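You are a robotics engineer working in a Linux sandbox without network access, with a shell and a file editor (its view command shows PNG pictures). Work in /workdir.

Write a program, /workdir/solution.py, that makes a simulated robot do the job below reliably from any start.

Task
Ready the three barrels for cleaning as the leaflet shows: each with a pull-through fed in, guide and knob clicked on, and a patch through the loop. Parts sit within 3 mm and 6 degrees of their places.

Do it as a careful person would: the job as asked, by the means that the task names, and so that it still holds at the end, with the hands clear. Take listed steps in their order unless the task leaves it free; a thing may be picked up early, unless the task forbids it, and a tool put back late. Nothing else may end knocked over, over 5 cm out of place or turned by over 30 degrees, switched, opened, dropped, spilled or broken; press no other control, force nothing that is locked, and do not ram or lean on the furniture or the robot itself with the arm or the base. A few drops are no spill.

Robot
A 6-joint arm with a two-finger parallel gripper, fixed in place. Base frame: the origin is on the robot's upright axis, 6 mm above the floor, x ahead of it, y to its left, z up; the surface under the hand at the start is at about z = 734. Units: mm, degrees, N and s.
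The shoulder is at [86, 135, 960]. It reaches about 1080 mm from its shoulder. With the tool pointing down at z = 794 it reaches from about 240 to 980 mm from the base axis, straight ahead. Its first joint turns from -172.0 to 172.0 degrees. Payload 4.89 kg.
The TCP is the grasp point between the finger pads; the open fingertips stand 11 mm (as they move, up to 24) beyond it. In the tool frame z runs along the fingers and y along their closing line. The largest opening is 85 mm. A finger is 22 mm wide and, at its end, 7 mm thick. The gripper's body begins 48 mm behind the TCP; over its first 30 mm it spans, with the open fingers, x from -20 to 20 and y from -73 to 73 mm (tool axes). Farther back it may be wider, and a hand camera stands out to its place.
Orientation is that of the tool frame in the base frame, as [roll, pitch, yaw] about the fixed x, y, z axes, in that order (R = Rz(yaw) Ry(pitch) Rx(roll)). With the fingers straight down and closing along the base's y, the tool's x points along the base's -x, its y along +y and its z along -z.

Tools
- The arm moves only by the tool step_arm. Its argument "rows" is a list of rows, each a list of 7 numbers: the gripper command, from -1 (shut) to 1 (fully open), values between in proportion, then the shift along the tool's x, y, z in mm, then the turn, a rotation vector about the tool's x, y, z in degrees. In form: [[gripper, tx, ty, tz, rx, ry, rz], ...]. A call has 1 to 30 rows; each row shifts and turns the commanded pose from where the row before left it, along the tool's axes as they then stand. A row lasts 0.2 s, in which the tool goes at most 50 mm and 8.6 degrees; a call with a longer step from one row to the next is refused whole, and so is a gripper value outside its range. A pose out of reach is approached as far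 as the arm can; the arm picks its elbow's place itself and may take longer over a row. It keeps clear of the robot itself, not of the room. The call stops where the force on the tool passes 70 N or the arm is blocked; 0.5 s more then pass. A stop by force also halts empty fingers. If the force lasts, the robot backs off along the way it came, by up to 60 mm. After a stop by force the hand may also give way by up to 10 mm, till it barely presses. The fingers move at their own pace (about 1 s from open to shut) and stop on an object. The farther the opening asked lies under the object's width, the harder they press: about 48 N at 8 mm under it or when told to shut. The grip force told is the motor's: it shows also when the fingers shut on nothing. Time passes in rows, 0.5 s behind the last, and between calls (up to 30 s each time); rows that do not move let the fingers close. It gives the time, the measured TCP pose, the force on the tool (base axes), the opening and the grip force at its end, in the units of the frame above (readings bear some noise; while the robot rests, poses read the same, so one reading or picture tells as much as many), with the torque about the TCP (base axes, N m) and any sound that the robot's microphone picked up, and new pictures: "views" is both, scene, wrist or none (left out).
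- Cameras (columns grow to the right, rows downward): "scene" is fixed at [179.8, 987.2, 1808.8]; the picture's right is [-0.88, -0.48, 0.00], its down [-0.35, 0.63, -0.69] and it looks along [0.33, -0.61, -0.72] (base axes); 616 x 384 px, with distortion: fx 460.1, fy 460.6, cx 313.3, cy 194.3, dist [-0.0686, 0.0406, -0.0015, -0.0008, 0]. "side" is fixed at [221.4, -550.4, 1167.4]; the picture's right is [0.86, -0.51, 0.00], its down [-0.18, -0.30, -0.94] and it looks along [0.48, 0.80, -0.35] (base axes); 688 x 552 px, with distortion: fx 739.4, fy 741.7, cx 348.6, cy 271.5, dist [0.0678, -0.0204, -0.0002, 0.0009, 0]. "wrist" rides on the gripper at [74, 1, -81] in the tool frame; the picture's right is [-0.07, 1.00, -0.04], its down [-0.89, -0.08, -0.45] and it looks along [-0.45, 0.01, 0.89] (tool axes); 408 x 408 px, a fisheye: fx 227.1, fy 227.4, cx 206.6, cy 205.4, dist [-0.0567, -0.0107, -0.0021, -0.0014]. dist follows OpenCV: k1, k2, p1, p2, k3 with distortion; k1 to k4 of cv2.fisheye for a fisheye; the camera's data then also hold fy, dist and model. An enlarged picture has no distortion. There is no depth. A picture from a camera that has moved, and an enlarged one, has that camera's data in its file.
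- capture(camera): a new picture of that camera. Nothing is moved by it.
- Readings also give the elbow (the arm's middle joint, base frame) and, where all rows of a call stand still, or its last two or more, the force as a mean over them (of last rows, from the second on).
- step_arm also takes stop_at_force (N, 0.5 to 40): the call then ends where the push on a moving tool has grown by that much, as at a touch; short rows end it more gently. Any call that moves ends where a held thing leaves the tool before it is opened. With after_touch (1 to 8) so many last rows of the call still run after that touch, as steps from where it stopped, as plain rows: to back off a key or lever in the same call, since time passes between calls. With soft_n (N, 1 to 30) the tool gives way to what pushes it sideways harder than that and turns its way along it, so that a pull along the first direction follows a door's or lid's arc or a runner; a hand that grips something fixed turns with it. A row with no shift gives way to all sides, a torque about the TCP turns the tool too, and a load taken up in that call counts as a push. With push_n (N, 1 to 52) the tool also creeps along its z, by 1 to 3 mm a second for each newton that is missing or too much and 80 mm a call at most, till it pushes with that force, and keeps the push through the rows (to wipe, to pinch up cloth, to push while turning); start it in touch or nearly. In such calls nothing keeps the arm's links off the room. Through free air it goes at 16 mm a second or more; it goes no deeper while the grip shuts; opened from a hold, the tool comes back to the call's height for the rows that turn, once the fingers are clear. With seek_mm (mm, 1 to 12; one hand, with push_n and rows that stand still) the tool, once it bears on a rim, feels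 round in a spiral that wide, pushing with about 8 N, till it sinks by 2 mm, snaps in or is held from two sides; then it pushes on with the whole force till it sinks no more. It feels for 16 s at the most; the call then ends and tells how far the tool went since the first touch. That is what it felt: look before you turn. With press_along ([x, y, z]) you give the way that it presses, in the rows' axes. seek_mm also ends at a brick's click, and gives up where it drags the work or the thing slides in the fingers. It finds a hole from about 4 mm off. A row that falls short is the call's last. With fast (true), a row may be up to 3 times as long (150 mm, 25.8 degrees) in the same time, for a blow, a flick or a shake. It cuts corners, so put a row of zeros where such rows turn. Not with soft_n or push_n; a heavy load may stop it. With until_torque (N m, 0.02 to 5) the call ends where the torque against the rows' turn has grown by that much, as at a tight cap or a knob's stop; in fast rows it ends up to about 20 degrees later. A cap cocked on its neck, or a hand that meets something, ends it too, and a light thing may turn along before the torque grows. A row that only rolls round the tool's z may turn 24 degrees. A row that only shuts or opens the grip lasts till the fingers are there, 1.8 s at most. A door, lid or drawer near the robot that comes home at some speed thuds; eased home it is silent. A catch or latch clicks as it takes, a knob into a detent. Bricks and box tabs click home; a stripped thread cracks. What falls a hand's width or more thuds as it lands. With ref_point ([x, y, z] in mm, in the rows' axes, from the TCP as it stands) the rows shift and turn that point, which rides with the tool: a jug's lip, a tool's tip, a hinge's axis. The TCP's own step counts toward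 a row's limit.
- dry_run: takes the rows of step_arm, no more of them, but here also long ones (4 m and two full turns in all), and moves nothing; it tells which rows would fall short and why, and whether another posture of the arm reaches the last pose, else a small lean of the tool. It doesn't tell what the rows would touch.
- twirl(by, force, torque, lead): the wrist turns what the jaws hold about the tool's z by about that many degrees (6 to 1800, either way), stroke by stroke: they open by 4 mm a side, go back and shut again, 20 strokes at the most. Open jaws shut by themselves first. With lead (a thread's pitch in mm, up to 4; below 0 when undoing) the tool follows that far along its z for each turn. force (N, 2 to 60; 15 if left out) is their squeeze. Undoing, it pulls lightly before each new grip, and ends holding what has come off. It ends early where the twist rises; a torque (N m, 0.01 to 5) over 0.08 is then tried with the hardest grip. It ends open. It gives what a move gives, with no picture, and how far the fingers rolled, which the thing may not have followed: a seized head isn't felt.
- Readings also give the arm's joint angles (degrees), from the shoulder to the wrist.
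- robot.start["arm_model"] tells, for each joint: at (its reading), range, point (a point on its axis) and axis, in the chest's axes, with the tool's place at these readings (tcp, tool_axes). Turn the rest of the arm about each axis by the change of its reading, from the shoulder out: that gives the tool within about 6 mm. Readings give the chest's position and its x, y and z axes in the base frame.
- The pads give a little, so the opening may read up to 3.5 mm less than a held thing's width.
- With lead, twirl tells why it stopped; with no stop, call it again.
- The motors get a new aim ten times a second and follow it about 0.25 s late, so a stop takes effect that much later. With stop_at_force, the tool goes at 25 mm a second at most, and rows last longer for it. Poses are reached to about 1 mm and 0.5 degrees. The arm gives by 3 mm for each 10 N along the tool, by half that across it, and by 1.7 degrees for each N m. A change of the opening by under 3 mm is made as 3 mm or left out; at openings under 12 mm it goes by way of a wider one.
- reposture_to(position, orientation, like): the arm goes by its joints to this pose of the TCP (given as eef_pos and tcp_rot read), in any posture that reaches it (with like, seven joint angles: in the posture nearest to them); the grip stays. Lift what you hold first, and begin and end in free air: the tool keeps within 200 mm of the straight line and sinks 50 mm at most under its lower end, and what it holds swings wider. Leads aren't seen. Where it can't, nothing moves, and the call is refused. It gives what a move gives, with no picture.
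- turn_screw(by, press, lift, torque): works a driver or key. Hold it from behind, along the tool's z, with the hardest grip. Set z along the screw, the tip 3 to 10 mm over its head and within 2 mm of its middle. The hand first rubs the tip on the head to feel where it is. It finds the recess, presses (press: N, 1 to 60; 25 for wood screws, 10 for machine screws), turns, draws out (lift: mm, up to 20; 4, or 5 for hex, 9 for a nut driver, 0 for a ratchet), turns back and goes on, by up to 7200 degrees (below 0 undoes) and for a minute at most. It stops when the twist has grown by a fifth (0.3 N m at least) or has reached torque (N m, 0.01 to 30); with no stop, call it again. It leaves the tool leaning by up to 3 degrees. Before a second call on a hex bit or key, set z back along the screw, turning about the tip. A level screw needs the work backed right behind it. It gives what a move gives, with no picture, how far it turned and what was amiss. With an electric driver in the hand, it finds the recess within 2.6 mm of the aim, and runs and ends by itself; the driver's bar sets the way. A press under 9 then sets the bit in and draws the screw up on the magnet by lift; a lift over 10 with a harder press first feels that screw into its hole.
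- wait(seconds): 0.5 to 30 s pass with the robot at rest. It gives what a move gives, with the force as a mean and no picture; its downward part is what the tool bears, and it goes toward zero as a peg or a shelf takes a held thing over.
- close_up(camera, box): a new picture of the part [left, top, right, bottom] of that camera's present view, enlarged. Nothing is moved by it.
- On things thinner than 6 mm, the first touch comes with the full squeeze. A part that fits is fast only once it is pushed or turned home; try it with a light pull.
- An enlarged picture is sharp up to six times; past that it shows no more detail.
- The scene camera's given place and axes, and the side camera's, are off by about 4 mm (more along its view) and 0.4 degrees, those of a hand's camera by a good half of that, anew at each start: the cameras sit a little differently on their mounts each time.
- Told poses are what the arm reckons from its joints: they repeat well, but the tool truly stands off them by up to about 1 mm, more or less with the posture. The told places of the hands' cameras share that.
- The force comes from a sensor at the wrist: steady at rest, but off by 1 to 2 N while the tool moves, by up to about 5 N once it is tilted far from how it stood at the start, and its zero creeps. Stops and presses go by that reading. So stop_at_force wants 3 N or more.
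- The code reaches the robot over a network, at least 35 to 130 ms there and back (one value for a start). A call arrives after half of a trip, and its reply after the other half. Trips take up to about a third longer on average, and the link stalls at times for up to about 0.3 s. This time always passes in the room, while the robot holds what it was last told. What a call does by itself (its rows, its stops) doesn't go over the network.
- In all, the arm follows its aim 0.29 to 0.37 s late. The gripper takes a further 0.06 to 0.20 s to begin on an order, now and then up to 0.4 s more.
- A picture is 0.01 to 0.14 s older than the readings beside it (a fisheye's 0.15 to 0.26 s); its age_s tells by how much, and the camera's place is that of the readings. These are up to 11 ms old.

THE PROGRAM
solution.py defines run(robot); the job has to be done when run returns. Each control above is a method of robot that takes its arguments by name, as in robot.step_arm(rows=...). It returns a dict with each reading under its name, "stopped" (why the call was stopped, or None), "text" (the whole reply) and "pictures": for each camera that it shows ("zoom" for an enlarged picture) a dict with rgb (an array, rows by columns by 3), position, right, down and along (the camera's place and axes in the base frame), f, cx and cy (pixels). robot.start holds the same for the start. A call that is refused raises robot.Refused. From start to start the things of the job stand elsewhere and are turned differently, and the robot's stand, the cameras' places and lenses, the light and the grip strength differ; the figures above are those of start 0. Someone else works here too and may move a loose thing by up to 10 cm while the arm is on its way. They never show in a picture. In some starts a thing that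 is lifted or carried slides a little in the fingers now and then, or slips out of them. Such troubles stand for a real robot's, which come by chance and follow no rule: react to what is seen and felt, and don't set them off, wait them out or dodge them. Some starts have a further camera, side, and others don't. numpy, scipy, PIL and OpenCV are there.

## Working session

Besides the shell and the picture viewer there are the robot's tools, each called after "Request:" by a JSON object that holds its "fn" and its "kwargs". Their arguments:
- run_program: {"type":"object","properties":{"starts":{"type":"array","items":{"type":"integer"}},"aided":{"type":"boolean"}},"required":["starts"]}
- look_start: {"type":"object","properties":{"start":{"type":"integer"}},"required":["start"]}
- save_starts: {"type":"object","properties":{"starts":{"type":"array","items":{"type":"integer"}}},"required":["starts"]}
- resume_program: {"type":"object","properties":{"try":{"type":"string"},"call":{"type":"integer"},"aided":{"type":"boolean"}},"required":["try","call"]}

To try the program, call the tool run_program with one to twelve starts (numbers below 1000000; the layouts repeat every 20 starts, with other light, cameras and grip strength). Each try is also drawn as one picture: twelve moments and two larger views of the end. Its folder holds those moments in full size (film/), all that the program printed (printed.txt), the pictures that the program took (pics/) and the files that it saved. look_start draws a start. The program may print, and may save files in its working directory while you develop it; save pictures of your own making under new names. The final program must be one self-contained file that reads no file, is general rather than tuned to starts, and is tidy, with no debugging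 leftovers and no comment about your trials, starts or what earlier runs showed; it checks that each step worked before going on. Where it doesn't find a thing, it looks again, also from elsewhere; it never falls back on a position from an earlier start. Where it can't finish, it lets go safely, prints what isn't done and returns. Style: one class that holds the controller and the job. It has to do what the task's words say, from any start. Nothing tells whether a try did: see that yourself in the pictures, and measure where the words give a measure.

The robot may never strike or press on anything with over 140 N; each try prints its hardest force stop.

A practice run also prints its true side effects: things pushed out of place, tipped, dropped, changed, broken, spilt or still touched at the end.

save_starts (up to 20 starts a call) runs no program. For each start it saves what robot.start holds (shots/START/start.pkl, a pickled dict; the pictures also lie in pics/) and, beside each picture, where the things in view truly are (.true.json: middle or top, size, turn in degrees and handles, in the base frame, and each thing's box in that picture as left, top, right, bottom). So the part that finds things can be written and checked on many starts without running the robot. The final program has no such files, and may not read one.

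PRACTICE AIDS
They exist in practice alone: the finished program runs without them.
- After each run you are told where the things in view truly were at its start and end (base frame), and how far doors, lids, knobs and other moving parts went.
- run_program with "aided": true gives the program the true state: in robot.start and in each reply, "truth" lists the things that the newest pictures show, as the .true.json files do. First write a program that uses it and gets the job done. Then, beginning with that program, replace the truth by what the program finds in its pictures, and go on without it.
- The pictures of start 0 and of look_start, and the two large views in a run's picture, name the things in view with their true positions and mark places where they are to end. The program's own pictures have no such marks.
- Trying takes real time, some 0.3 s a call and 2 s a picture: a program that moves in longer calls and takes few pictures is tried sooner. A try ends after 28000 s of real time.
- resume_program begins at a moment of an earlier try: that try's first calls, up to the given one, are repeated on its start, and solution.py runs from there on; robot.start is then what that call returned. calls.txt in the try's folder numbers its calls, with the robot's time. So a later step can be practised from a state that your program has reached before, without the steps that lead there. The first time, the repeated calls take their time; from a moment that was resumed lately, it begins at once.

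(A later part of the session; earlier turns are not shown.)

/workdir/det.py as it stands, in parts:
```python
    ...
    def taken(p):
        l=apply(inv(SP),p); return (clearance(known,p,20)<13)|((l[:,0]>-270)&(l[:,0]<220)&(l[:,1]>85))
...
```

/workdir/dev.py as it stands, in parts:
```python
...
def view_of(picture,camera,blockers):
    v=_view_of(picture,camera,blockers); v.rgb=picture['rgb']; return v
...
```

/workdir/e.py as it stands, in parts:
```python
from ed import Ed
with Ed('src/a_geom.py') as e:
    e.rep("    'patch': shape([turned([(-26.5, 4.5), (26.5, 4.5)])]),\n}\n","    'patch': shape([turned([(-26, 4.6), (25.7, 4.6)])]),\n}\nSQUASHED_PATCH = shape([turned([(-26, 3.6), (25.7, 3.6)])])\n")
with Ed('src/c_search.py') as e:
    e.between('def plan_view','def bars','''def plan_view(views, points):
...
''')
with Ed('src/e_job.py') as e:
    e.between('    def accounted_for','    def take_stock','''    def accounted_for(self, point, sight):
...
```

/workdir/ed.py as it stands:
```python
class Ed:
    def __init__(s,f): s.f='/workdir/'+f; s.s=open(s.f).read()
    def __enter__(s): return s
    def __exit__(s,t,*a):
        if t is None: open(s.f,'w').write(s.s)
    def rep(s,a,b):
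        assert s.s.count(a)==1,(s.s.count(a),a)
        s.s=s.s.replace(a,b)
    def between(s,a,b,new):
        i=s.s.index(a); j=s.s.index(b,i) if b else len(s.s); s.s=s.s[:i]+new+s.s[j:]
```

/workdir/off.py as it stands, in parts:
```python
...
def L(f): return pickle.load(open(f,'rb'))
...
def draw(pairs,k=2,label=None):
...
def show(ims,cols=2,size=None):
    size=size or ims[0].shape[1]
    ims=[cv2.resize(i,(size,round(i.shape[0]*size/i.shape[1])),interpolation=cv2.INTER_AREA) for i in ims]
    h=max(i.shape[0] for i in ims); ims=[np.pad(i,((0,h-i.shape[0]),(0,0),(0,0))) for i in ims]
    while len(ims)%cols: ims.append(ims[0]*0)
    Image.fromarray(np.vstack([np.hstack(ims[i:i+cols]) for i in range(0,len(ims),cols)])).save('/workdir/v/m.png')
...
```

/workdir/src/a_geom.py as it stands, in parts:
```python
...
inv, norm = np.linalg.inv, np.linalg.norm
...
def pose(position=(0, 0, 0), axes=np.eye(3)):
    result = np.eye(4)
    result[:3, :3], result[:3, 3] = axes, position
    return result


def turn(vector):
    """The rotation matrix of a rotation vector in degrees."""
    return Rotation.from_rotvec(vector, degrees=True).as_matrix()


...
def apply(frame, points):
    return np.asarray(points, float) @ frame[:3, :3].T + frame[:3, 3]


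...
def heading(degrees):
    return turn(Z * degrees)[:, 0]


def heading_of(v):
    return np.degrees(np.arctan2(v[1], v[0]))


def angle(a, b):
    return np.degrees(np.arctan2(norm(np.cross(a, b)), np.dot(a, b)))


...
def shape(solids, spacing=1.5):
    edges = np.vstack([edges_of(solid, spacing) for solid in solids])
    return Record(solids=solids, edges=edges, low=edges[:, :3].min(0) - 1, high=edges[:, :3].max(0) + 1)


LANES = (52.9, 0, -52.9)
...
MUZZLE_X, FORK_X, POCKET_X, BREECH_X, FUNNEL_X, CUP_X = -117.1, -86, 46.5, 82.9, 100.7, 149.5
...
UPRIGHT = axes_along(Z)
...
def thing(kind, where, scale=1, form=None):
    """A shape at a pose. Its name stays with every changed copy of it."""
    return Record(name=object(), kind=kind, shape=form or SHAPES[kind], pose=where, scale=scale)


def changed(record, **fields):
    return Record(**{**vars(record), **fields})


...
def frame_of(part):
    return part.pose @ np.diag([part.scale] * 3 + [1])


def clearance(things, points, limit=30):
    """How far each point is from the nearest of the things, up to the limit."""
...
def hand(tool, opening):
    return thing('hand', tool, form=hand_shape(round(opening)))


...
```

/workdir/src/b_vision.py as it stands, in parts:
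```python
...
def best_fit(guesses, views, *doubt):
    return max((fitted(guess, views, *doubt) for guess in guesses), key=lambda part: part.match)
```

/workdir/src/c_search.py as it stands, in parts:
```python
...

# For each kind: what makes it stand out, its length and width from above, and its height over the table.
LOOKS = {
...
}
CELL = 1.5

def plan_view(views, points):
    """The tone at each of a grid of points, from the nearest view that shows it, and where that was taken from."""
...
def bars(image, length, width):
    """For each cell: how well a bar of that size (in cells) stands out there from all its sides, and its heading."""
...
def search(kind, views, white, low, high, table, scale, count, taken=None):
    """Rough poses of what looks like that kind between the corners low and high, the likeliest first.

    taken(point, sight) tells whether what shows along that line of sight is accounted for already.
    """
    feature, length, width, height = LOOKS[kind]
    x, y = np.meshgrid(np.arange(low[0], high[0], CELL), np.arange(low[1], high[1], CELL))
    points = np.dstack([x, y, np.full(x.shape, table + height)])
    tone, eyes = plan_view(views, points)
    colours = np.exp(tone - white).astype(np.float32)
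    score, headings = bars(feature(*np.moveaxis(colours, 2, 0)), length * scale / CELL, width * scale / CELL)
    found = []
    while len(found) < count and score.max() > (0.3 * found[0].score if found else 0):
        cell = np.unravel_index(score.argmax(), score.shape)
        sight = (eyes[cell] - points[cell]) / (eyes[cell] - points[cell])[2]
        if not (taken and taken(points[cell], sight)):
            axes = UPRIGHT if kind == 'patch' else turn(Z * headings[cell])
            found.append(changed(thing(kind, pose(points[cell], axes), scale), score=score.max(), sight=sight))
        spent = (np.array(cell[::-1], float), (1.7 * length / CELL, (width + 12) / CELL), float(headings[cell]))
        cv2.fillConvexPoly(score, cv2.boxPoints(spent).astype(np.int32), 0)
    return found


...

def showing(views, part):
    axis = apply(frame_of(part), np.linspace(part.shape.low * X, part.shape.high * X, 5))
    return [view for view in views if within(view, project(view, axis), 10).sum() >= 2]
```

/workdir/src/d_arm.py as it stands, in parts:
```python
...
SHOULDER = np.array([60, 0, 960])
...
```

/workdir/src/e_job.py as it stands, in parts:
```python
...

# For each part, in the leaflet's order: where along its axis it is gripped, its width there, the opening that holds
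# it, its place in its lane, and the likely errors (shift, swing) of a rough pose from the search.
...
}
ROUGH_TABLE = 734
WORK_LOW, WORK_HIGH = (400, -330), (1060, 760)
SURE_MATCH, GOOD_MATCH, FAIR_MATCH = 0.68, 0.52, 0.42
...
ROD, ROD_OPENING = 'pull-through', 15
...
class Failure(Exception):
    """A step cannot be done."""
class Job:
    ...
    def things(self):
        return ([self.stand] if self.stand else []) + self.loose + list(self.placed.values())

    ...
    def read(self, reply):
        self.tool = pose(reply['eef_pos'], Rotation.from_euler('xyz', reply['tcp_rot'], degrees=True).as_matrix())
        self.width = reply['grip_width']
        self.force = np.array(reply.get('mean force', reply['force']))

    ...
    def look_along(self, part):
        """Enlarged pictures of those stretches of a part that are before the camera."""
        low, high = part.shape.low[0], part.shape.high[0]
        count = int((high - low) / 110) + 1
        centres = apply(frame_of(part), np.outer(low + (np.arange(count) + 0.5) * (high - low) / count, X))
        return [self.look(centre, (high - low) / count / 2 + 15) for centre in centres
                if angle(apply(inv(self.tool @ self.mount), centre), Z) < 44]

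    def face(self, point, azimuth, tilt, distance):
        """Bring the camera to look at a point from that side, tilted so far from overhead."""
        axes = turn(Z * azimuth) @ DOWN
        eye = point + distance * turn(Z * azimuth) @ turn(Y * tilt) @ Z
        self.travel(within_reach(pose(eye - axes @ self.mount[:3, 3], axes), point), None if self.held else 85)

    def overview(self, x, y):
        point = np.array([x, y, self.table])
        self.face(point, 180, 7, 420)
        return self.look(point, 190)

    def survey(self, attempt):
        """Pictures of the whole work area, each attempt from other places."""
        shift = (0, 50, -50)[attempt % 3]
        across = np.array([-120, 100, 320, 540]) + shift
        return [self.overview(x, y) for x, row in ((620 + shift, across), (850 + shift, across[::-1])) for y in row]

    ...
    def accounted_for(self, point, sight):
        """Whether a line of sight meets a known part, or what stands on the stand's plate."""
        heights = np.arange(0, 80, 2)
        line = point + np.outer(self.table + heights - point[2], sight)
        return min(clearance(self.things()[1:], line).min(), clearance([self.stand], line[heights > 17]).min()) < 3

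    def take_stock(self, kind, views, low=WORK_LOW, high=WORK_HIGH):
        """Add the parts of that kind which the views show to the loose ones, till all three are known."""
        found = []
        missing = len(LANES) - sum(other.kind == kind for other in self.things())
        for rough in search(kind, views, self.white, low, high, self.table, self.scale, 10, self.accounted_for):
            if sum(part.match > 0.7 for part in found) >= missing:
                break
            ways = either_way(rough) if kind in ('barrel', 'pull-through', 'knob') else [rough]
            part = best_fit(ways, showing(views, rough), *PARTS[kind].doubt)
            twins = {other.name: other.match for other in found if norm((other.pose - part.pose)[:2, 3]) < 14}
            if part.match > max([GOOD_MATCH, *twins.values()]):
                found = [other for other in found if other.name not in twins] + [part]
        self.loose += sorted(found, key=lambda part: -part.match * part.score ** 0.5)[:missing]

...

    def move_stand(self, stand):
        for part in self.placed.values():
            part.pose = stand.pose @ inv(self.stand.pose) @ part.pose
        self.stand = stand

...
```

View /workdir/v/m.png

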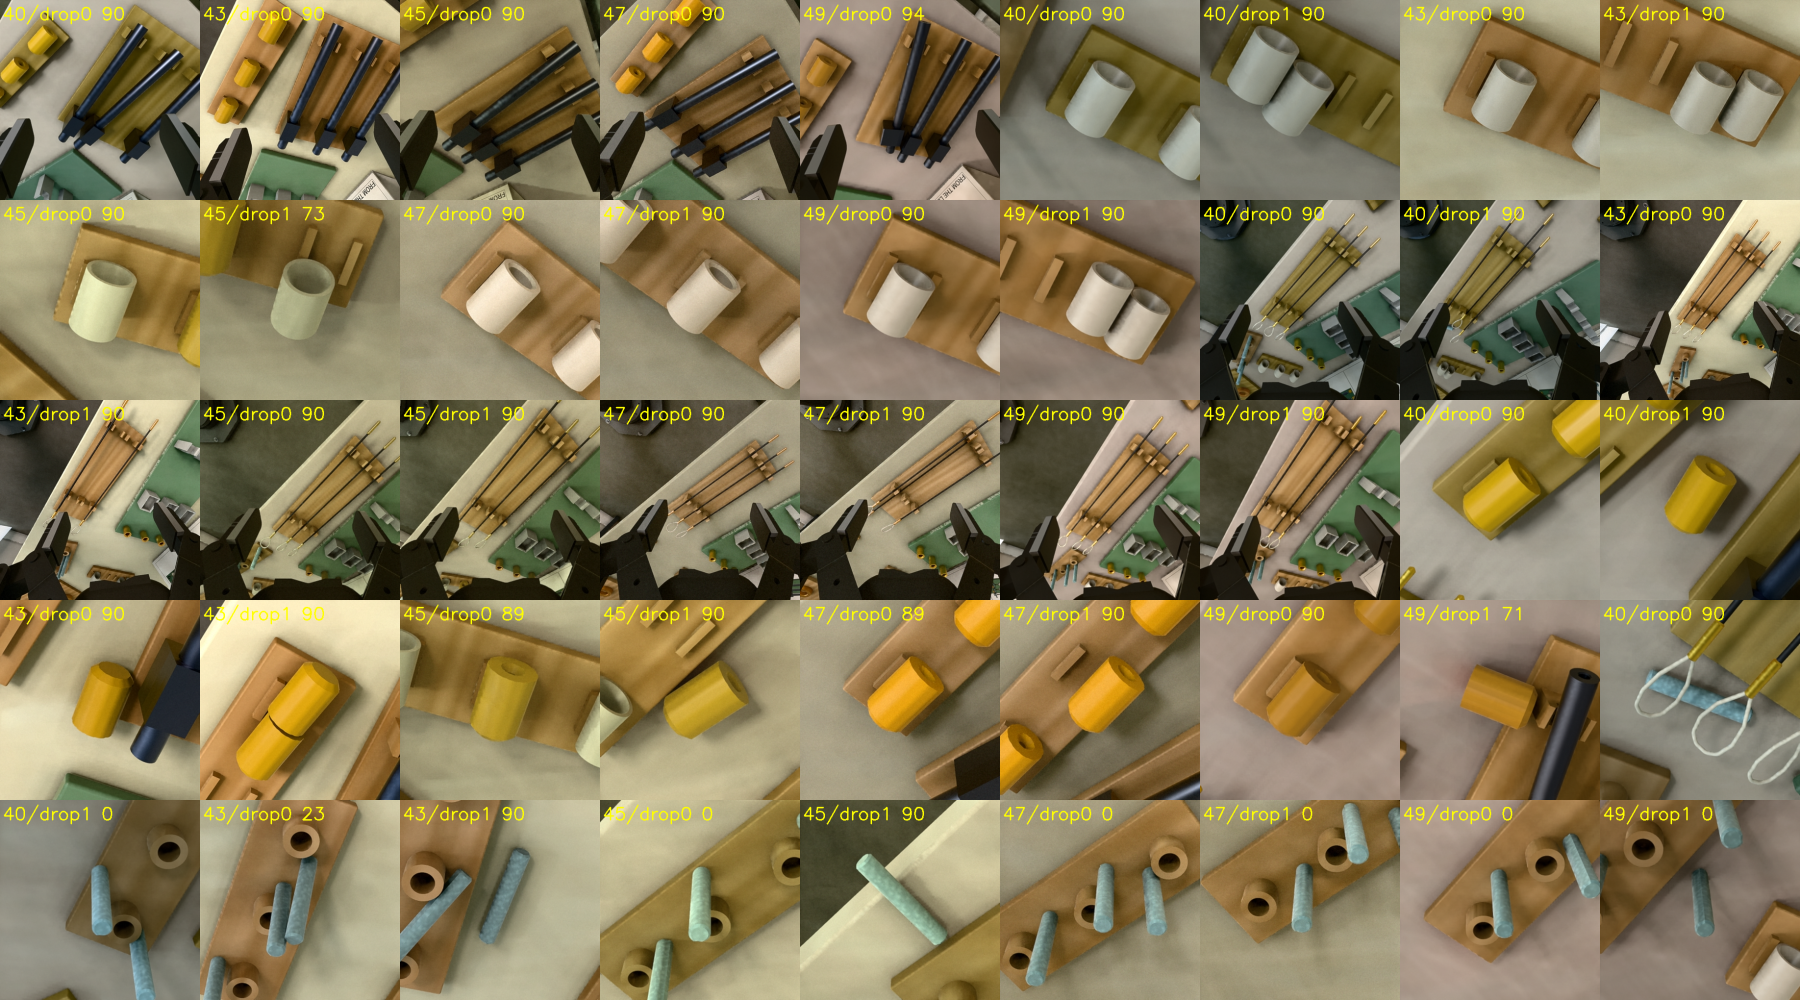

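```bash
cd /workdir && cat > e1.py <<'EOF'
from ed import Ed
with Ed('src/c_search.py') as e:
    e.between("# For each kind: what makes","CELL = 1.5",'''# For each kind: what makes it stand out, then each length and width that it may have from above, with its height.
LOOKS = {
    'stand': (greenness, (346, 146, 12)),
    'barrel': (matt_darkness, (200, 14, 29)),
    'pull-through': (darkness, (236, 4, 23)),
    'guide': (whiteness, (31, 22, 20)),
    'knob': (yellowness, (33, 22, 20)),
    'patch': (blueness, (14, 14, 36), (52, 9, 8)),
}
# How a part may come to lie: the height of its middle over the table, its pitch and its roll.
POSTURES = {
    'barrel': [(height, 0, roll) for height in (12, 21, 29) for roll in (0, 45, -45, 90, -90, 180)],
    'pull-through': [(height, 0, roll) for height in (3, 12, 22, 30) for roll in (20, -20)],
    'guide': [(11, 0, 0), (21, 0, 0), (15, 90, 0), (25, 90, 0)],
    'knob': [(11, 0, 0), (21, 0, 0), (16, 90, 0), (26, 90, 0)],
    'patch': [(5, 0, 0), (15, 0, 0), (20, 25, 0), (20, -25, 0), (26, 90, 0), (35, 90, 0)],
}
''')
    e.between("    feature, length, width, height = LOOKS[kind]","def showing(",'''    feature, *sizes = LOOKS[kind]
    x, y = np.meshgrid(np.arange(low[0], high[0], CELL), np.arange(low[1], high[1], CELL))
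    for length, width, height in sizes:
        points = np.dstack([x, y, np.full(x.shape, table + height)])
        tone, eyes = plan_view(views, points)
        colours = np.exp(tone - white).astype(np.float32)
        score, headings = bars(feature(*np.moveaxis(colours, 2, 0)), length * scale / CELL, width * scale / CELL)
        scores = []
        while len(scores) < count and score.max() > 0.3 * max(scores, default=0):
            cell = np.unravel_index(score.argmax(), score.shape)
            sight = (eyes[cell] - points[cell]) / (eyes[cell] - points[cell])[2]
            if not (taken and taken(points[cell], sight)):
                scores.append(score.max())
                axes = UPRIGHT if length == width else turn(Z * headings[cell])
                yield changed(thing(kind, pose(points[cell], axes), scale), score=scores[-1], sight=sight)
            spent = (np.array(cell[::-1], float), (1.7 * length / CELL, (width + 12) / CELL), float(headings[cell]))
            cv2.fillConvexPoly(score, cv2.boxPoints(spent).astype(np.int32), 0)


def either_way(part):
    """The part as it is, and end for end if that looks other."""
    return [part] + [changed(part, pose=part.pose @ pose(axes=turn(Z * 180)))] * (part.kind != 'patch')


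def postures(part, table):
    """The ways in which a fallen part may lie on the line of sight along which it shows."""
    middle, level = part.pose[:3, 3], turn(Z * heading_of(part.pose[:3, 0]))
    return [way for height, pitch, roll in POSTURES[part.kind] for way in either_way(changed(part, pose=pose(
        middle + part.sight * (table + height - middle[2]), level @ turn(Y * -pitch) @ turn(X * roll))))]


''')
with Ed('src/a_geom.py') as e:
    e.rep("pose=where, scale=scale)","pose=where, scale=scale, sight=Z, rank=0)")
with Ed('src/e_job.py') as e:
    e.between("    def take_stock(","    def move_stand(",'''    def recognise(self, guesses, views, shift):
        """The part as the views show it: about as one of the guesses has it, or else in any way that it may lie."""
        spec = PARTS[guesses[0].kind]
        part = best_fit(guesses, views, shift, spec.doubt[1])
        if part.match < SURE_MATCH:
            fallen = best_fit(postures(guesses[0], self.table), views, *spec.upset)
            fallen = best_fit(either_way(fallen), views, 2, np.divide(spec.upset[1], 2))
            if fallen.match > part.match + 0.06:
                return fallen
        return part

    def take_stock(self, kind, views, low=WORK_LOW, high=WORK_HIGH):
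        """Add the parts of that kind which the views show to the loose ones, till all three are known."""
        found = []
        missing = len(LANES) - sum(other.kind == kind for other in self.things())
        for rough in search(kind, views, self.white, low, high, self.table, self.scale, 10, self.accounted_for):
            part = self.recognise(either_way(rough), showing(views, rough), PARTS[kind].doubt[0])
            twins = {other.name: other.match for other in found if norm((other.pose - part.pose)[:2, 3]) < 14}
            if part.match > max([GOOD_MATCH, *twins.values()]) and not self.known_already(part):
                found = [other for other in found if other.name not in twins] + [part]
            if sum(part.match > 0.7 for part in found) >= missing:
                break
        self.loose += sorted(found, key=lambda part: -part.match * part.score ** 0.5)[:missing]

    def known_already(self, part):
        """Whether a part would lie where something else is."""
        return clearance(self.things(), part.pose[None, :3, 3])[0] < PARTS[part.kind].width / 4

    def inspect(self, part, least=GOOD_MATCH):
        """The part as measured from two sides, or None if it is not there. A doubtful sight gets a second round."""
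        for aside in (0, 25):
            middle, views = part.pose[:3, 3], []
            if part.kind in ('guide', 'knob'):
                tilt, azimuths = 34, heading_of(part.pose[:3, 0]) + np.array([0, 180])
            else:
                tilt, azimuths = 26, heading_of(SHOULDER - middle) + np.array([-50, 50])
            for azimuth in sorted(azimuths + aside, key=lambda azimuth: angle(heading(azimuth), self.tool[:3, 0])):
                self.face(middle, azimuth, tilt, 230)
                views += self.look_along(part)
            seen = self.recognise(either_way(part), views, 2.5)
            if seen.match > SURE_MATCH or seen.match < 0.35:
                break
            part = seen if seen.match > GOOD_MATCH else part
        return changed(seen, views=views) if seen.match > least else None

    def find(self, kind):
        """A loose part of that kind, freshly measured. What is not where it was is looked for nearby, then all over."""
        surveys = 0
        for _ in range(10):
            known = [part for part in self.loose if part.kind == kind]
            if known:
                expected = min(known, key=lambda part: (part.rank, norm(part.pose[:3, 3] - SHOULDER)))
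                self.loose = [part for part in self.loose if part is not expected]
                part = self.inspect(expected)
                if part and not self.known_already(part):
                    return part
                near = expected.pose[:2, 3]
                self.take_stock(kind, [self.overview(*near)], near - 250, near + 250)
            elif surveys < 3:
                self.take_stock(kind, self.survey(surveys))
                surveys += 1
        raise Failure(f'no {kind} is to be seen')

''')
    e.between("# For each part, in the leaflet's order","ROUGH_TABLE",'''# For each part, in the leaflet's order: where along its axis and from which sides it may be gripped, its width there,
# the opening that holds it, its place in its lane, and the likely errors (shift, swing) of a rough pose from the
# search, for a part as it is laid out and for one that has been upset.
BORE = pose((0, 0, 44.7), turn(Y * -0.5))
PARTS = {
    'barrel': Record(grips=(25, 0, -25), sides=(0,), width=14, squeeze=0, place=BORE @ pose((-17.1, 0, 0)),
                     doubt=((5, 1.5, 2), (1.5, 0.5, 1.5)), upset=((6, 5, 4), (12, 2, 3))),
    'guide': Record(grips=(1,), sides=(0, 180), width=22.5, squeeze=0, place=BORE @ pose((86.3, 0, 0)),
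                    doubt=(2.5, (0, 1, 8)), upset=(4, (0, 12, 15))),
    'pull-through': Record(grips=(-35,), sides=(180,), width=3, squeeze=0, place=BORE @ pose((-9.5, 0, -1)),
                           doubt=((5, 1, 1.5), (20, 0.2, 0.6)), upset=((8, 3, 4), (25, 1.5, 1))),
    'knob': Record(grips=(0,), sides=(0,), width=22.5, squeeze=0, place=BORE @ pose((-150, 0, -1)),
                   doubt=(2.5, (0, 1, 8)), upset=(4, (0, 12, 15))),
    'patch': Record(grips=(17,), sides=(0, 180), width=9, squeeze=5.5, place=pose((CUP_X, 0, 45.3), UPRIGHT),
                    doubt=(3, (0, 2, 2)), upset=(4, (0, 12, 12))),
}
''')
EOF
python3 e1.py; cat > t2.py <<'EOF'
exec(open('off.py').read())
def unpack(v):
    pic,cam,bl=v; pic=dict(pic,rgb=cv2.imdecode(pic['rgb'],1))
    v=view_of(pic,cam,[hand(b[1],b[3]) if b[0]=='hand' else thing(*b[:3]) for b in bl]); v.rgb=pic['rgb']; return v
def cen(p): return apply(frame_of(p),{'barrel':(0,0,-5),'pull-through':(18,0,0)}.get(p.kind,(0,0,0)))
ims=[]
for kind in sys.argv[1:]:
  for d in sorted(glob.glob('runs/038*')):
    extra=[]
    for f in sorted(glob.glob(d+'/drop?_%s.pkl'%kind)):
        z=L(f); s=Job.__new__(Job); s.stand=thing(*z['stand']); s.loose=[thing(*p) for p in z['loose']]+extra; s.placed={}; s.white=z['white']
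        t=time.time(); n=len(s.loose); near=z['exp'][:2,3]; T=np.array(z['truth']['centre']); ov=unpack(z['over'])
        s.take_stock(kind,[ov],near-250,near+250); new=s.loose[n:]
        o='%s %s n=%d'%(f[14:22],kind,len(new))
        if new:
            p=min(new,key=lambda p:norm(cen(p)-T)); vs=[unpack(v) for v in z['near']]
            q=s.recognise(either_way(p),vs,2.5); o+=' %.2f %s -> %.2f %s'%(p.match,(cen(p)-T).round(),q.match,(cen(q)-T).round()); extra=[q]
            if norm(cen(q)-T)>4 or q.match<.6: ims+=draw([(p,ov)],1,f[14:22])+draw([(q,vs[0])],1)
        else: ims+=draw([(None,ov)],1,f[14:22])*2
        print(o,'%.1fs'%(time.time()-t))
if ims: show(ims,6,300)
EOF
python3 t2.py barrel guide pull-through knob patch
```

```text
40/drop0 barrel n=1 0.79 [ 1. -1. -2.] -> 0.87 [ 1. -0. -2.] 3.0s
43/drop0 barrel n=1 0.78 [-0.  0. -0.] -> 0.83 [ 0.  0. -1.] 0.5s
45/drop0 barrel n=1 0.89 [ 2.  0. -3.] -> 0.80 [ 1. -0. -2.] 2.6s
47/drop0 barrel n=1 0.75 [-0. -1. -4.] -> 0.79 [ 1. -0. -3.] 0.5s
49/drop0 barrel n=1 0.86 [ 2.  0. -5.] -> 0.83 [ 1. -0. -3.] 4.9s
40/drop0 guide n=1 0.93 [-0. -1.  2.] -> 0.83 [ 0. -0. -1.] 0.3s
40/drop1 guide n=1 0.92 [-1. -0.  1.] -> 0.74 [-0. -1. -1.] 0.3s
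43/drop0 guide n=1 0.95 [-0.  0.  3.] -> 0.83 [ 0.  1. -1.] 0.3s
43/drop1 guide n=1 0.95 [-1.  0.  3.] -> 0.82 [-0.  0. -0.] 0.3s
45/drop0 guide n=1 0.96 [-1.  0.  0.] -> 0.84 [-0. -0. -1.] 0.3s
45/drop1 guide n=1 0.75 [ 2. -4. -2.] -> 0.93 [ 0. -0. -1.] 1.2s
47/drop0 guide n=1 0.92 [-1. -1.  1.] -> 0.86 [-1. -0. -2.] 0.3s
47/drop1 guide n=1 0.94 [-1.  0.  1.] -> 0.87 [-0.  0. -2.] 0.3s
49/drop0 guide n=1 0.95 [-0. -0.  3.] -> 0.81 [ 0. -0. -1.] 0.3s
49/drop1 guide n=1 0.93 [-2. -1.  1.] -> 0.81 [-0. -0. -2.] 0.3s
40/drop0 pull-through n=1 0.79 [-0. -0. -1.] -> 0.80 [ 0.  0. -2.] 0.6s
40/drop1 pull-through n=1 0.80 [ 20. -41. -16.] -> 0.68 [ 28. -42. -11.] 1.6s
43/drop0 pull-through n=1 0.80 [ 0. -1. -1.] -> 0.81 [ 1. -0. -2.] 0.7s
43/drop1 pull-through n=1 0.73 [  5.   8. -21.] -> 0.66 [  7.  12. -23.] 3.6s
45/drop0 pull-through n=1 0.70 [ 1. -1. -5.] -> 0.78 [ 0. -1. -2.] 0.7s
45/drop1 pull-through n=1 0.73 [ 0. -1. -3.] -> 0.77 [-0. -1. -2.] 0.7s
47/drop0 pull-through n=1 0.81 [-0. -1. -3.] -> 0.84 [ 0. -1. -3.] 0.7s
47/drop1 pull-through n=1 0.75 [-2.  3. 10.] -> 0.73 [-3.  1.  4.] 0.7s
49/drop0 pull-through n=1 0.78 [ 1.  0. -6.] -> 0.83 [ 0.  0. -3.] 0.7s
49/drop1 pull-through n=1 0.79 [16. 18.  6.] -> 0.85 [16. 19.  9.] 1.9s
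40/drop0 knob n=1 0.80 [0. 0. 0.] -> 0.87 [ 0. -0. -1.] 0.3s
40/drop1 knob n=1 0.81 [-2. -1.  8.] -> 0.82 [ 0. -0. -1.] 0.3s
43/drop0 knob n=1 0.82 [-2. -1. 10.] -> 0.86 [ 1.  0. -1.] 1.2s
43/drop1 knob n=1 0.61 [   4. -276.   14.] -> 0.00 [   4. -276.   14.] 1.4s
45/drop0 knob n=1 0.77 [ 1. -0.  0.] -> 0.79 [ 0. -0. -0.] 0.3s
45/drop1 knob n=1 0.81 [-1. -0.  8.] -> 0.84 [ 0. -0. -1.] 0.3s
47/drop0 knob n=1 0.78 [-1.  0. -1.] -> 0.83 [-0.  0. -2.] 0.3s
47/drop1 knob n=1 0.76 [-0. -1. -3.] -> 0.80 [ 0. -0. -2.] 0.3s
49/drop0 knob n=1 0.73 [ 0. -1. -0.] -> 0.77 [ 1. -0. -2.] 0.3s
49/drop1 knob n=1 0.71 [-4. -2.  4.] -> 0.82 [ 0.  0. -2.] 1.1s
40/drop0 patch n=1 0.80 [ 7. -2. 30.] -> 0.32 [ 2.  1. 19.] 0.5s
40/drop1 patch n=1 0.80 [ 19. 146.  -8.] -> 0.00 [ 19. 146.  -8.] 0.2s
43/drop0 patch n=1 0.87 [ 2. -4.  3.] -> 0.57 [ 2. -4.  5.] 0.8s
43/drop1 patch n=1 0.87 [-67. -67.  21.] -> 0.00 [-67. -67.  21.] 0.2s
45/drop0 patch n=1 0.92 [-0. -1. -0.] -> 0.79 [-0. -1. -1.] 0.1s
45/drop1 patch n=1 0.93 [-21.   3.  31.] -> 0.42 [-21.  -1.  -2.] 0.4s
47/drop0 patch n=1 0.94 [-1. -0.  1.] -> 0.81 [ 0.  0. -3.] 0.1s
47/drop1 patch n=1 0.93 [-0.  0.  1.] -> 0.83 [-0.  0. -3.] 0.1s
49/drop0 patch n=1 0.93 [-1. -0.  2.] -> 0.82 [ 0. -0. -1.] 0.1s
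49/drop1 patch n=1 0.87 [-1. -1.  9.] -> 0.78 [ 1. -0. -2.] 0.4s
```

View /workdir/v/m.png

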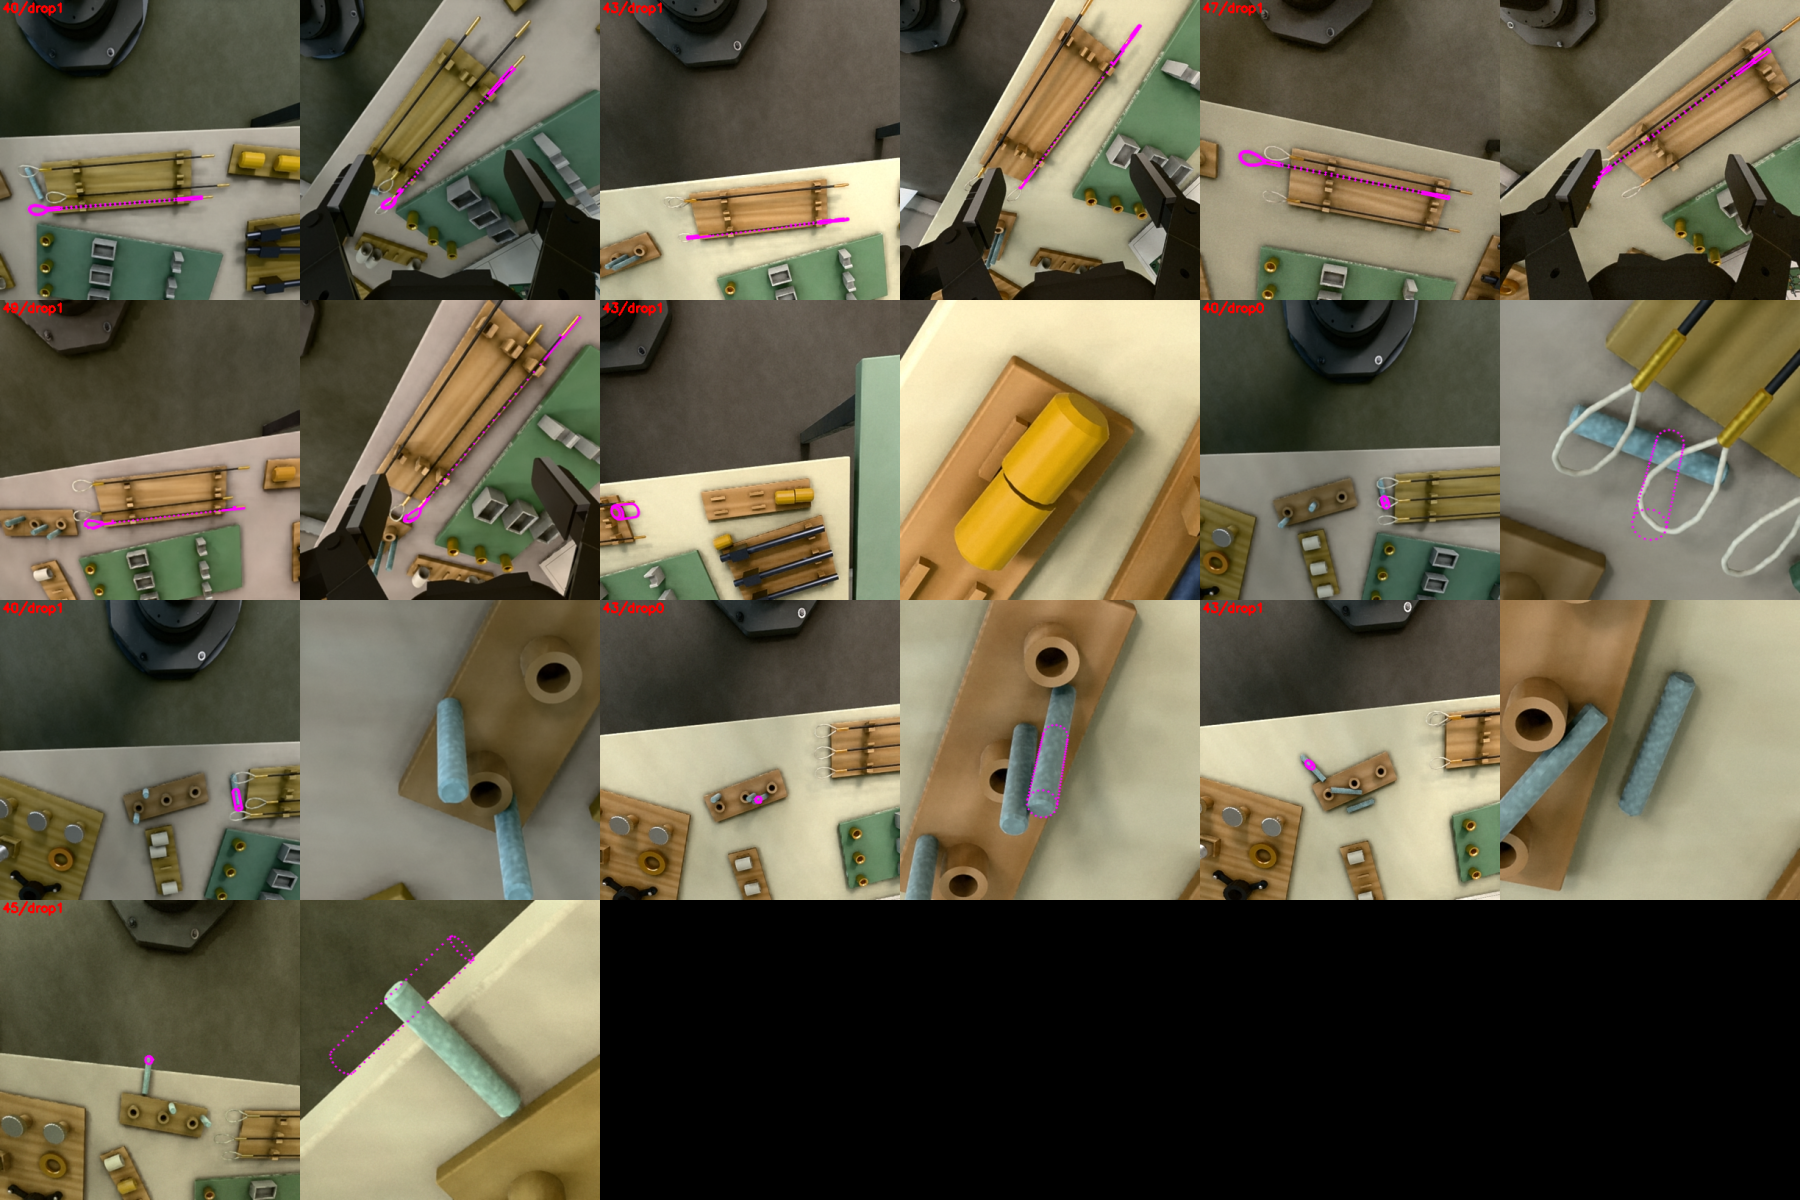

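```bash
cd /workdir && cat > e1.py <<'EOF'
from ed import Ed
with Ed('src/c_search.py') as e:
    e.between("# How a part may come to lie","CELL = 1.5",'''# How a part may come to lie: the height of its middle over the table, and its roll, pitch and yaw.
POSTURES = {
    'barrel': [(height, roll, 0, 0) for height in (12, 21, 29) for roll in (0, 45, -45, 90, -90, 180)],
    'pull-through': [(height, roll, 0, 0) for height in (3, 12, 22, 30) for roll in (20, -20)],
    'guide': [(11, 0, 0, 0), (21, 0, 0, 0), (15, 0, 90, 0), (25, 0, 90, 0)],
    'knob': [(11, 0, 0, 0), (21, 0, 0, 0), (16, 0, 90, 0), (26, 0, 90, 0)],
    'patch': [(26, 0, 90, 0), (35, 0, 90, 0)] + [(height, 0, pitch, yaw) for yaw in range(0, 360, 45)
                                                 for height, pitch in ((8, 0), (18, 25), (30, 65))],
}
''')
    e.rep("""    x, y = np.meshgrid(np.arange(low[0], high[0], CELL), np.arange(low[1], high[1], CELL))
""","""    x, y = np.meshgrid(np.arange(low[0], high[0], CELL), np.arange(low[1], high[1], CELL))
    found = []
""")
    e.rep("yield changed(thing(kind, pose(points[cell], axes), scale), score=scores[-1], sight=sight)","found.append(changed(thing(kind, pose(points[cell], axes), scale), score=scores[-1], sight=sight))")
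    e.rep("""astype(np.int32), 0)
""","""astype(np.int32), 0)
    return sorted(found, key=lambda rough: -rough.score)[:count]
""")
    e.between("def postures(","def showing(",'''def postures(part, table):
    """The ways in which a fallen part may lie on the line of sight along which it shows."""
    middle, ways = part.pose[:3, 3], []
    for height, roll, pitch, yaw in POSTURES[part.kind]:
        axes = turn(Z * (heading_of(part.pose[:3, 0]) + yaw)) @ turn(Y * -pitch) @ turn(X * roll)
        ways += either_way(changed(part, pose=pose(middle + part.sight * (table + height - middle[2]), axes)))
    return ways


def lengthwise(part):
    """The part at various places along its own axis, since its long edges alone match anywhere there."""
    return [way for x in range(-40, 41, 10) if abs(x) < part.shape.high[0]
            for way in either_way(changed(part, pose=part.pose @ pose(X * x)))]


''')
with Ed('src/e_job.py') as e:
    e.rep("best_fit(either_way(fallen), views, 2, np.divide(spec.upset[1], 2))","best_fit(lengthwise(fallen), views, (4, 2, 2), np.divide(spec.upset[1], 2))")
    e.between("    def take_stock(","    def known_already",'''    def take_stock(self, kind, views, low=WORK_LOW, high=WORK_HIGH):
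        """Add the parts of that kind which the views show to the loose ones, till all three are known."""
        def wanted():
            return sum(other.kind == kind for other in self.things()) < len(LANES)

        doubtful = []
        for rough in search(kind, views, self.white, low, high, self.table, self.scale, 10, self.accounted_for):
            if wanted() and not self.accounted_for(rough.pose[:3, 3], rough.sight):
                part = self.recognise(either_way(rough), showing(views, rough), PARTS[kind].doubt[0])
                if part.match > GOOD_MATCH and not self.known_already(part):
                    (self.loose if part.match > SURE_MATCH else doubtful).append(part)
        for part in sorted(doubtful, key=lambda part: -part.match * part.score ** 0.5):
            if wanted() and not self.known_already(part):
                self.loose.append(changed(part, rank=1))

''')
    e.rep("""                tilt, azimuths = 34, heading_of(part.pose[:3, 0]) + np.array([0, 180])
""","""                tilt, azimuths = 34, heading_of(part.pose[:3, 0]) + np.array([0, 180])
            elif part.kind == ROD:
                tilt, azimuths = 22, heading_of(part.pose[:3, 0]) + np.array([-90, 90])
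""")
EOF
python3 e1.py; python3 t2.py pull-through patch; ls runs/016_start3 | head; ls *.py
```

```text
40/drop0 pull-through n=1 0.79 [-0. -0. -1.] -> 0.80 [ 0.  0. -2.] 0.7s
40/drop1 pull-through n=1 0.83 [ 20. -41. -15.] -> 0.69 [ 27.  -8. -11.] 2.3s
43/drop0 pull-through n=1 0.80 [ 0. -1. -1.] -> 0.81 [ 1. -0. -2.] 0.6s
43/drop1 pull-through n=1 0.73 [  6.  -7. -21.] -> 0.67 [  8.  30. -25.] 5.2s
45/drop0 pull-through n=1 0.70 [ 1. -1. -5.] -> 0.78 [ 0. -1. -2.] 0.6s
45/drop1 pull-through n=1 0.73 [ 0. -1. -3.] -> 0.77 [-0. -1. -2.] 0.6s
47/drop0 pull-through n=1 0.81 [-0. -1. -3.] -> 0.84 [ 0. -1. -3.] 0.6s
47/drop1 pull-through n=1 0.75 [-2.  3. 10.] -> 0.73 [-3.  1.  4.] 0.7s
49/drop0 pull-through n=1 0.78 [ 1.  0. -6.] -> 0.83 [ 0.  0. -3.] 0.6s
49/drop1 pull-through n=1 0.68 [-2.  3. 11.] -> 0.79 [ 1.  0. -3.] 4.1s
40/drop0 patch n=1 0.73 [-1. -1.  2.] -> 0.66 [ 0. -1. -1.] 1.5s
40/drop1 patch n=1 0.91 [-0. -0.  2.] -> 0.81 [ 1. -0. -1.] 0.2s
43/drop0 patch n=1 0.88 [-7. 16. -2.] -> 0.44 [  4.  20. -21.] 2.1s
43/drop1 patch n=1 0.85 [-63. -68.   3.] -> 0.00 [-63. -68.   3.] 0.2s
45/drop0 patch n=1 0.92 [-0. -1. -0.] -> 0.79 [-0. -1. -1.] 0.2s
45/drop1 patch n=1 0.91 [ 0. -1.  3.] -> 0.74 [ 1. -1. -1.] 0.2s
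47/drop0 patch n=1 0.94 [-1. -0.  1.] -> 0.81 [ 0.  0. -3.] 0.2s
47/drop1 patch n=1 0.93 [-0.  0.  1.] -> 0.83 [-0.  0. -3.] 0.2s
49/drop0 patch n=1 0.93 [-1. -0.  2.] -> 0.82 [ 0. -0. -1.] 0.2s
49/drop1 patch n=1 0.87 [-1. -1.  9.] -> 0.78 [ 1. -0. -2.] 1.4s
calls.txt
film
film.png
pads.pkl
pads.png
pics
printed.txt
solution.py
st0.pkl
st0.png
base.py
calib.py
det.py
dev.py
dims.py
e.py
e1.py
ed.py
mont.py
off.py
solution.py
t.py
t1.py
t2.py
tools.py
x.py
```

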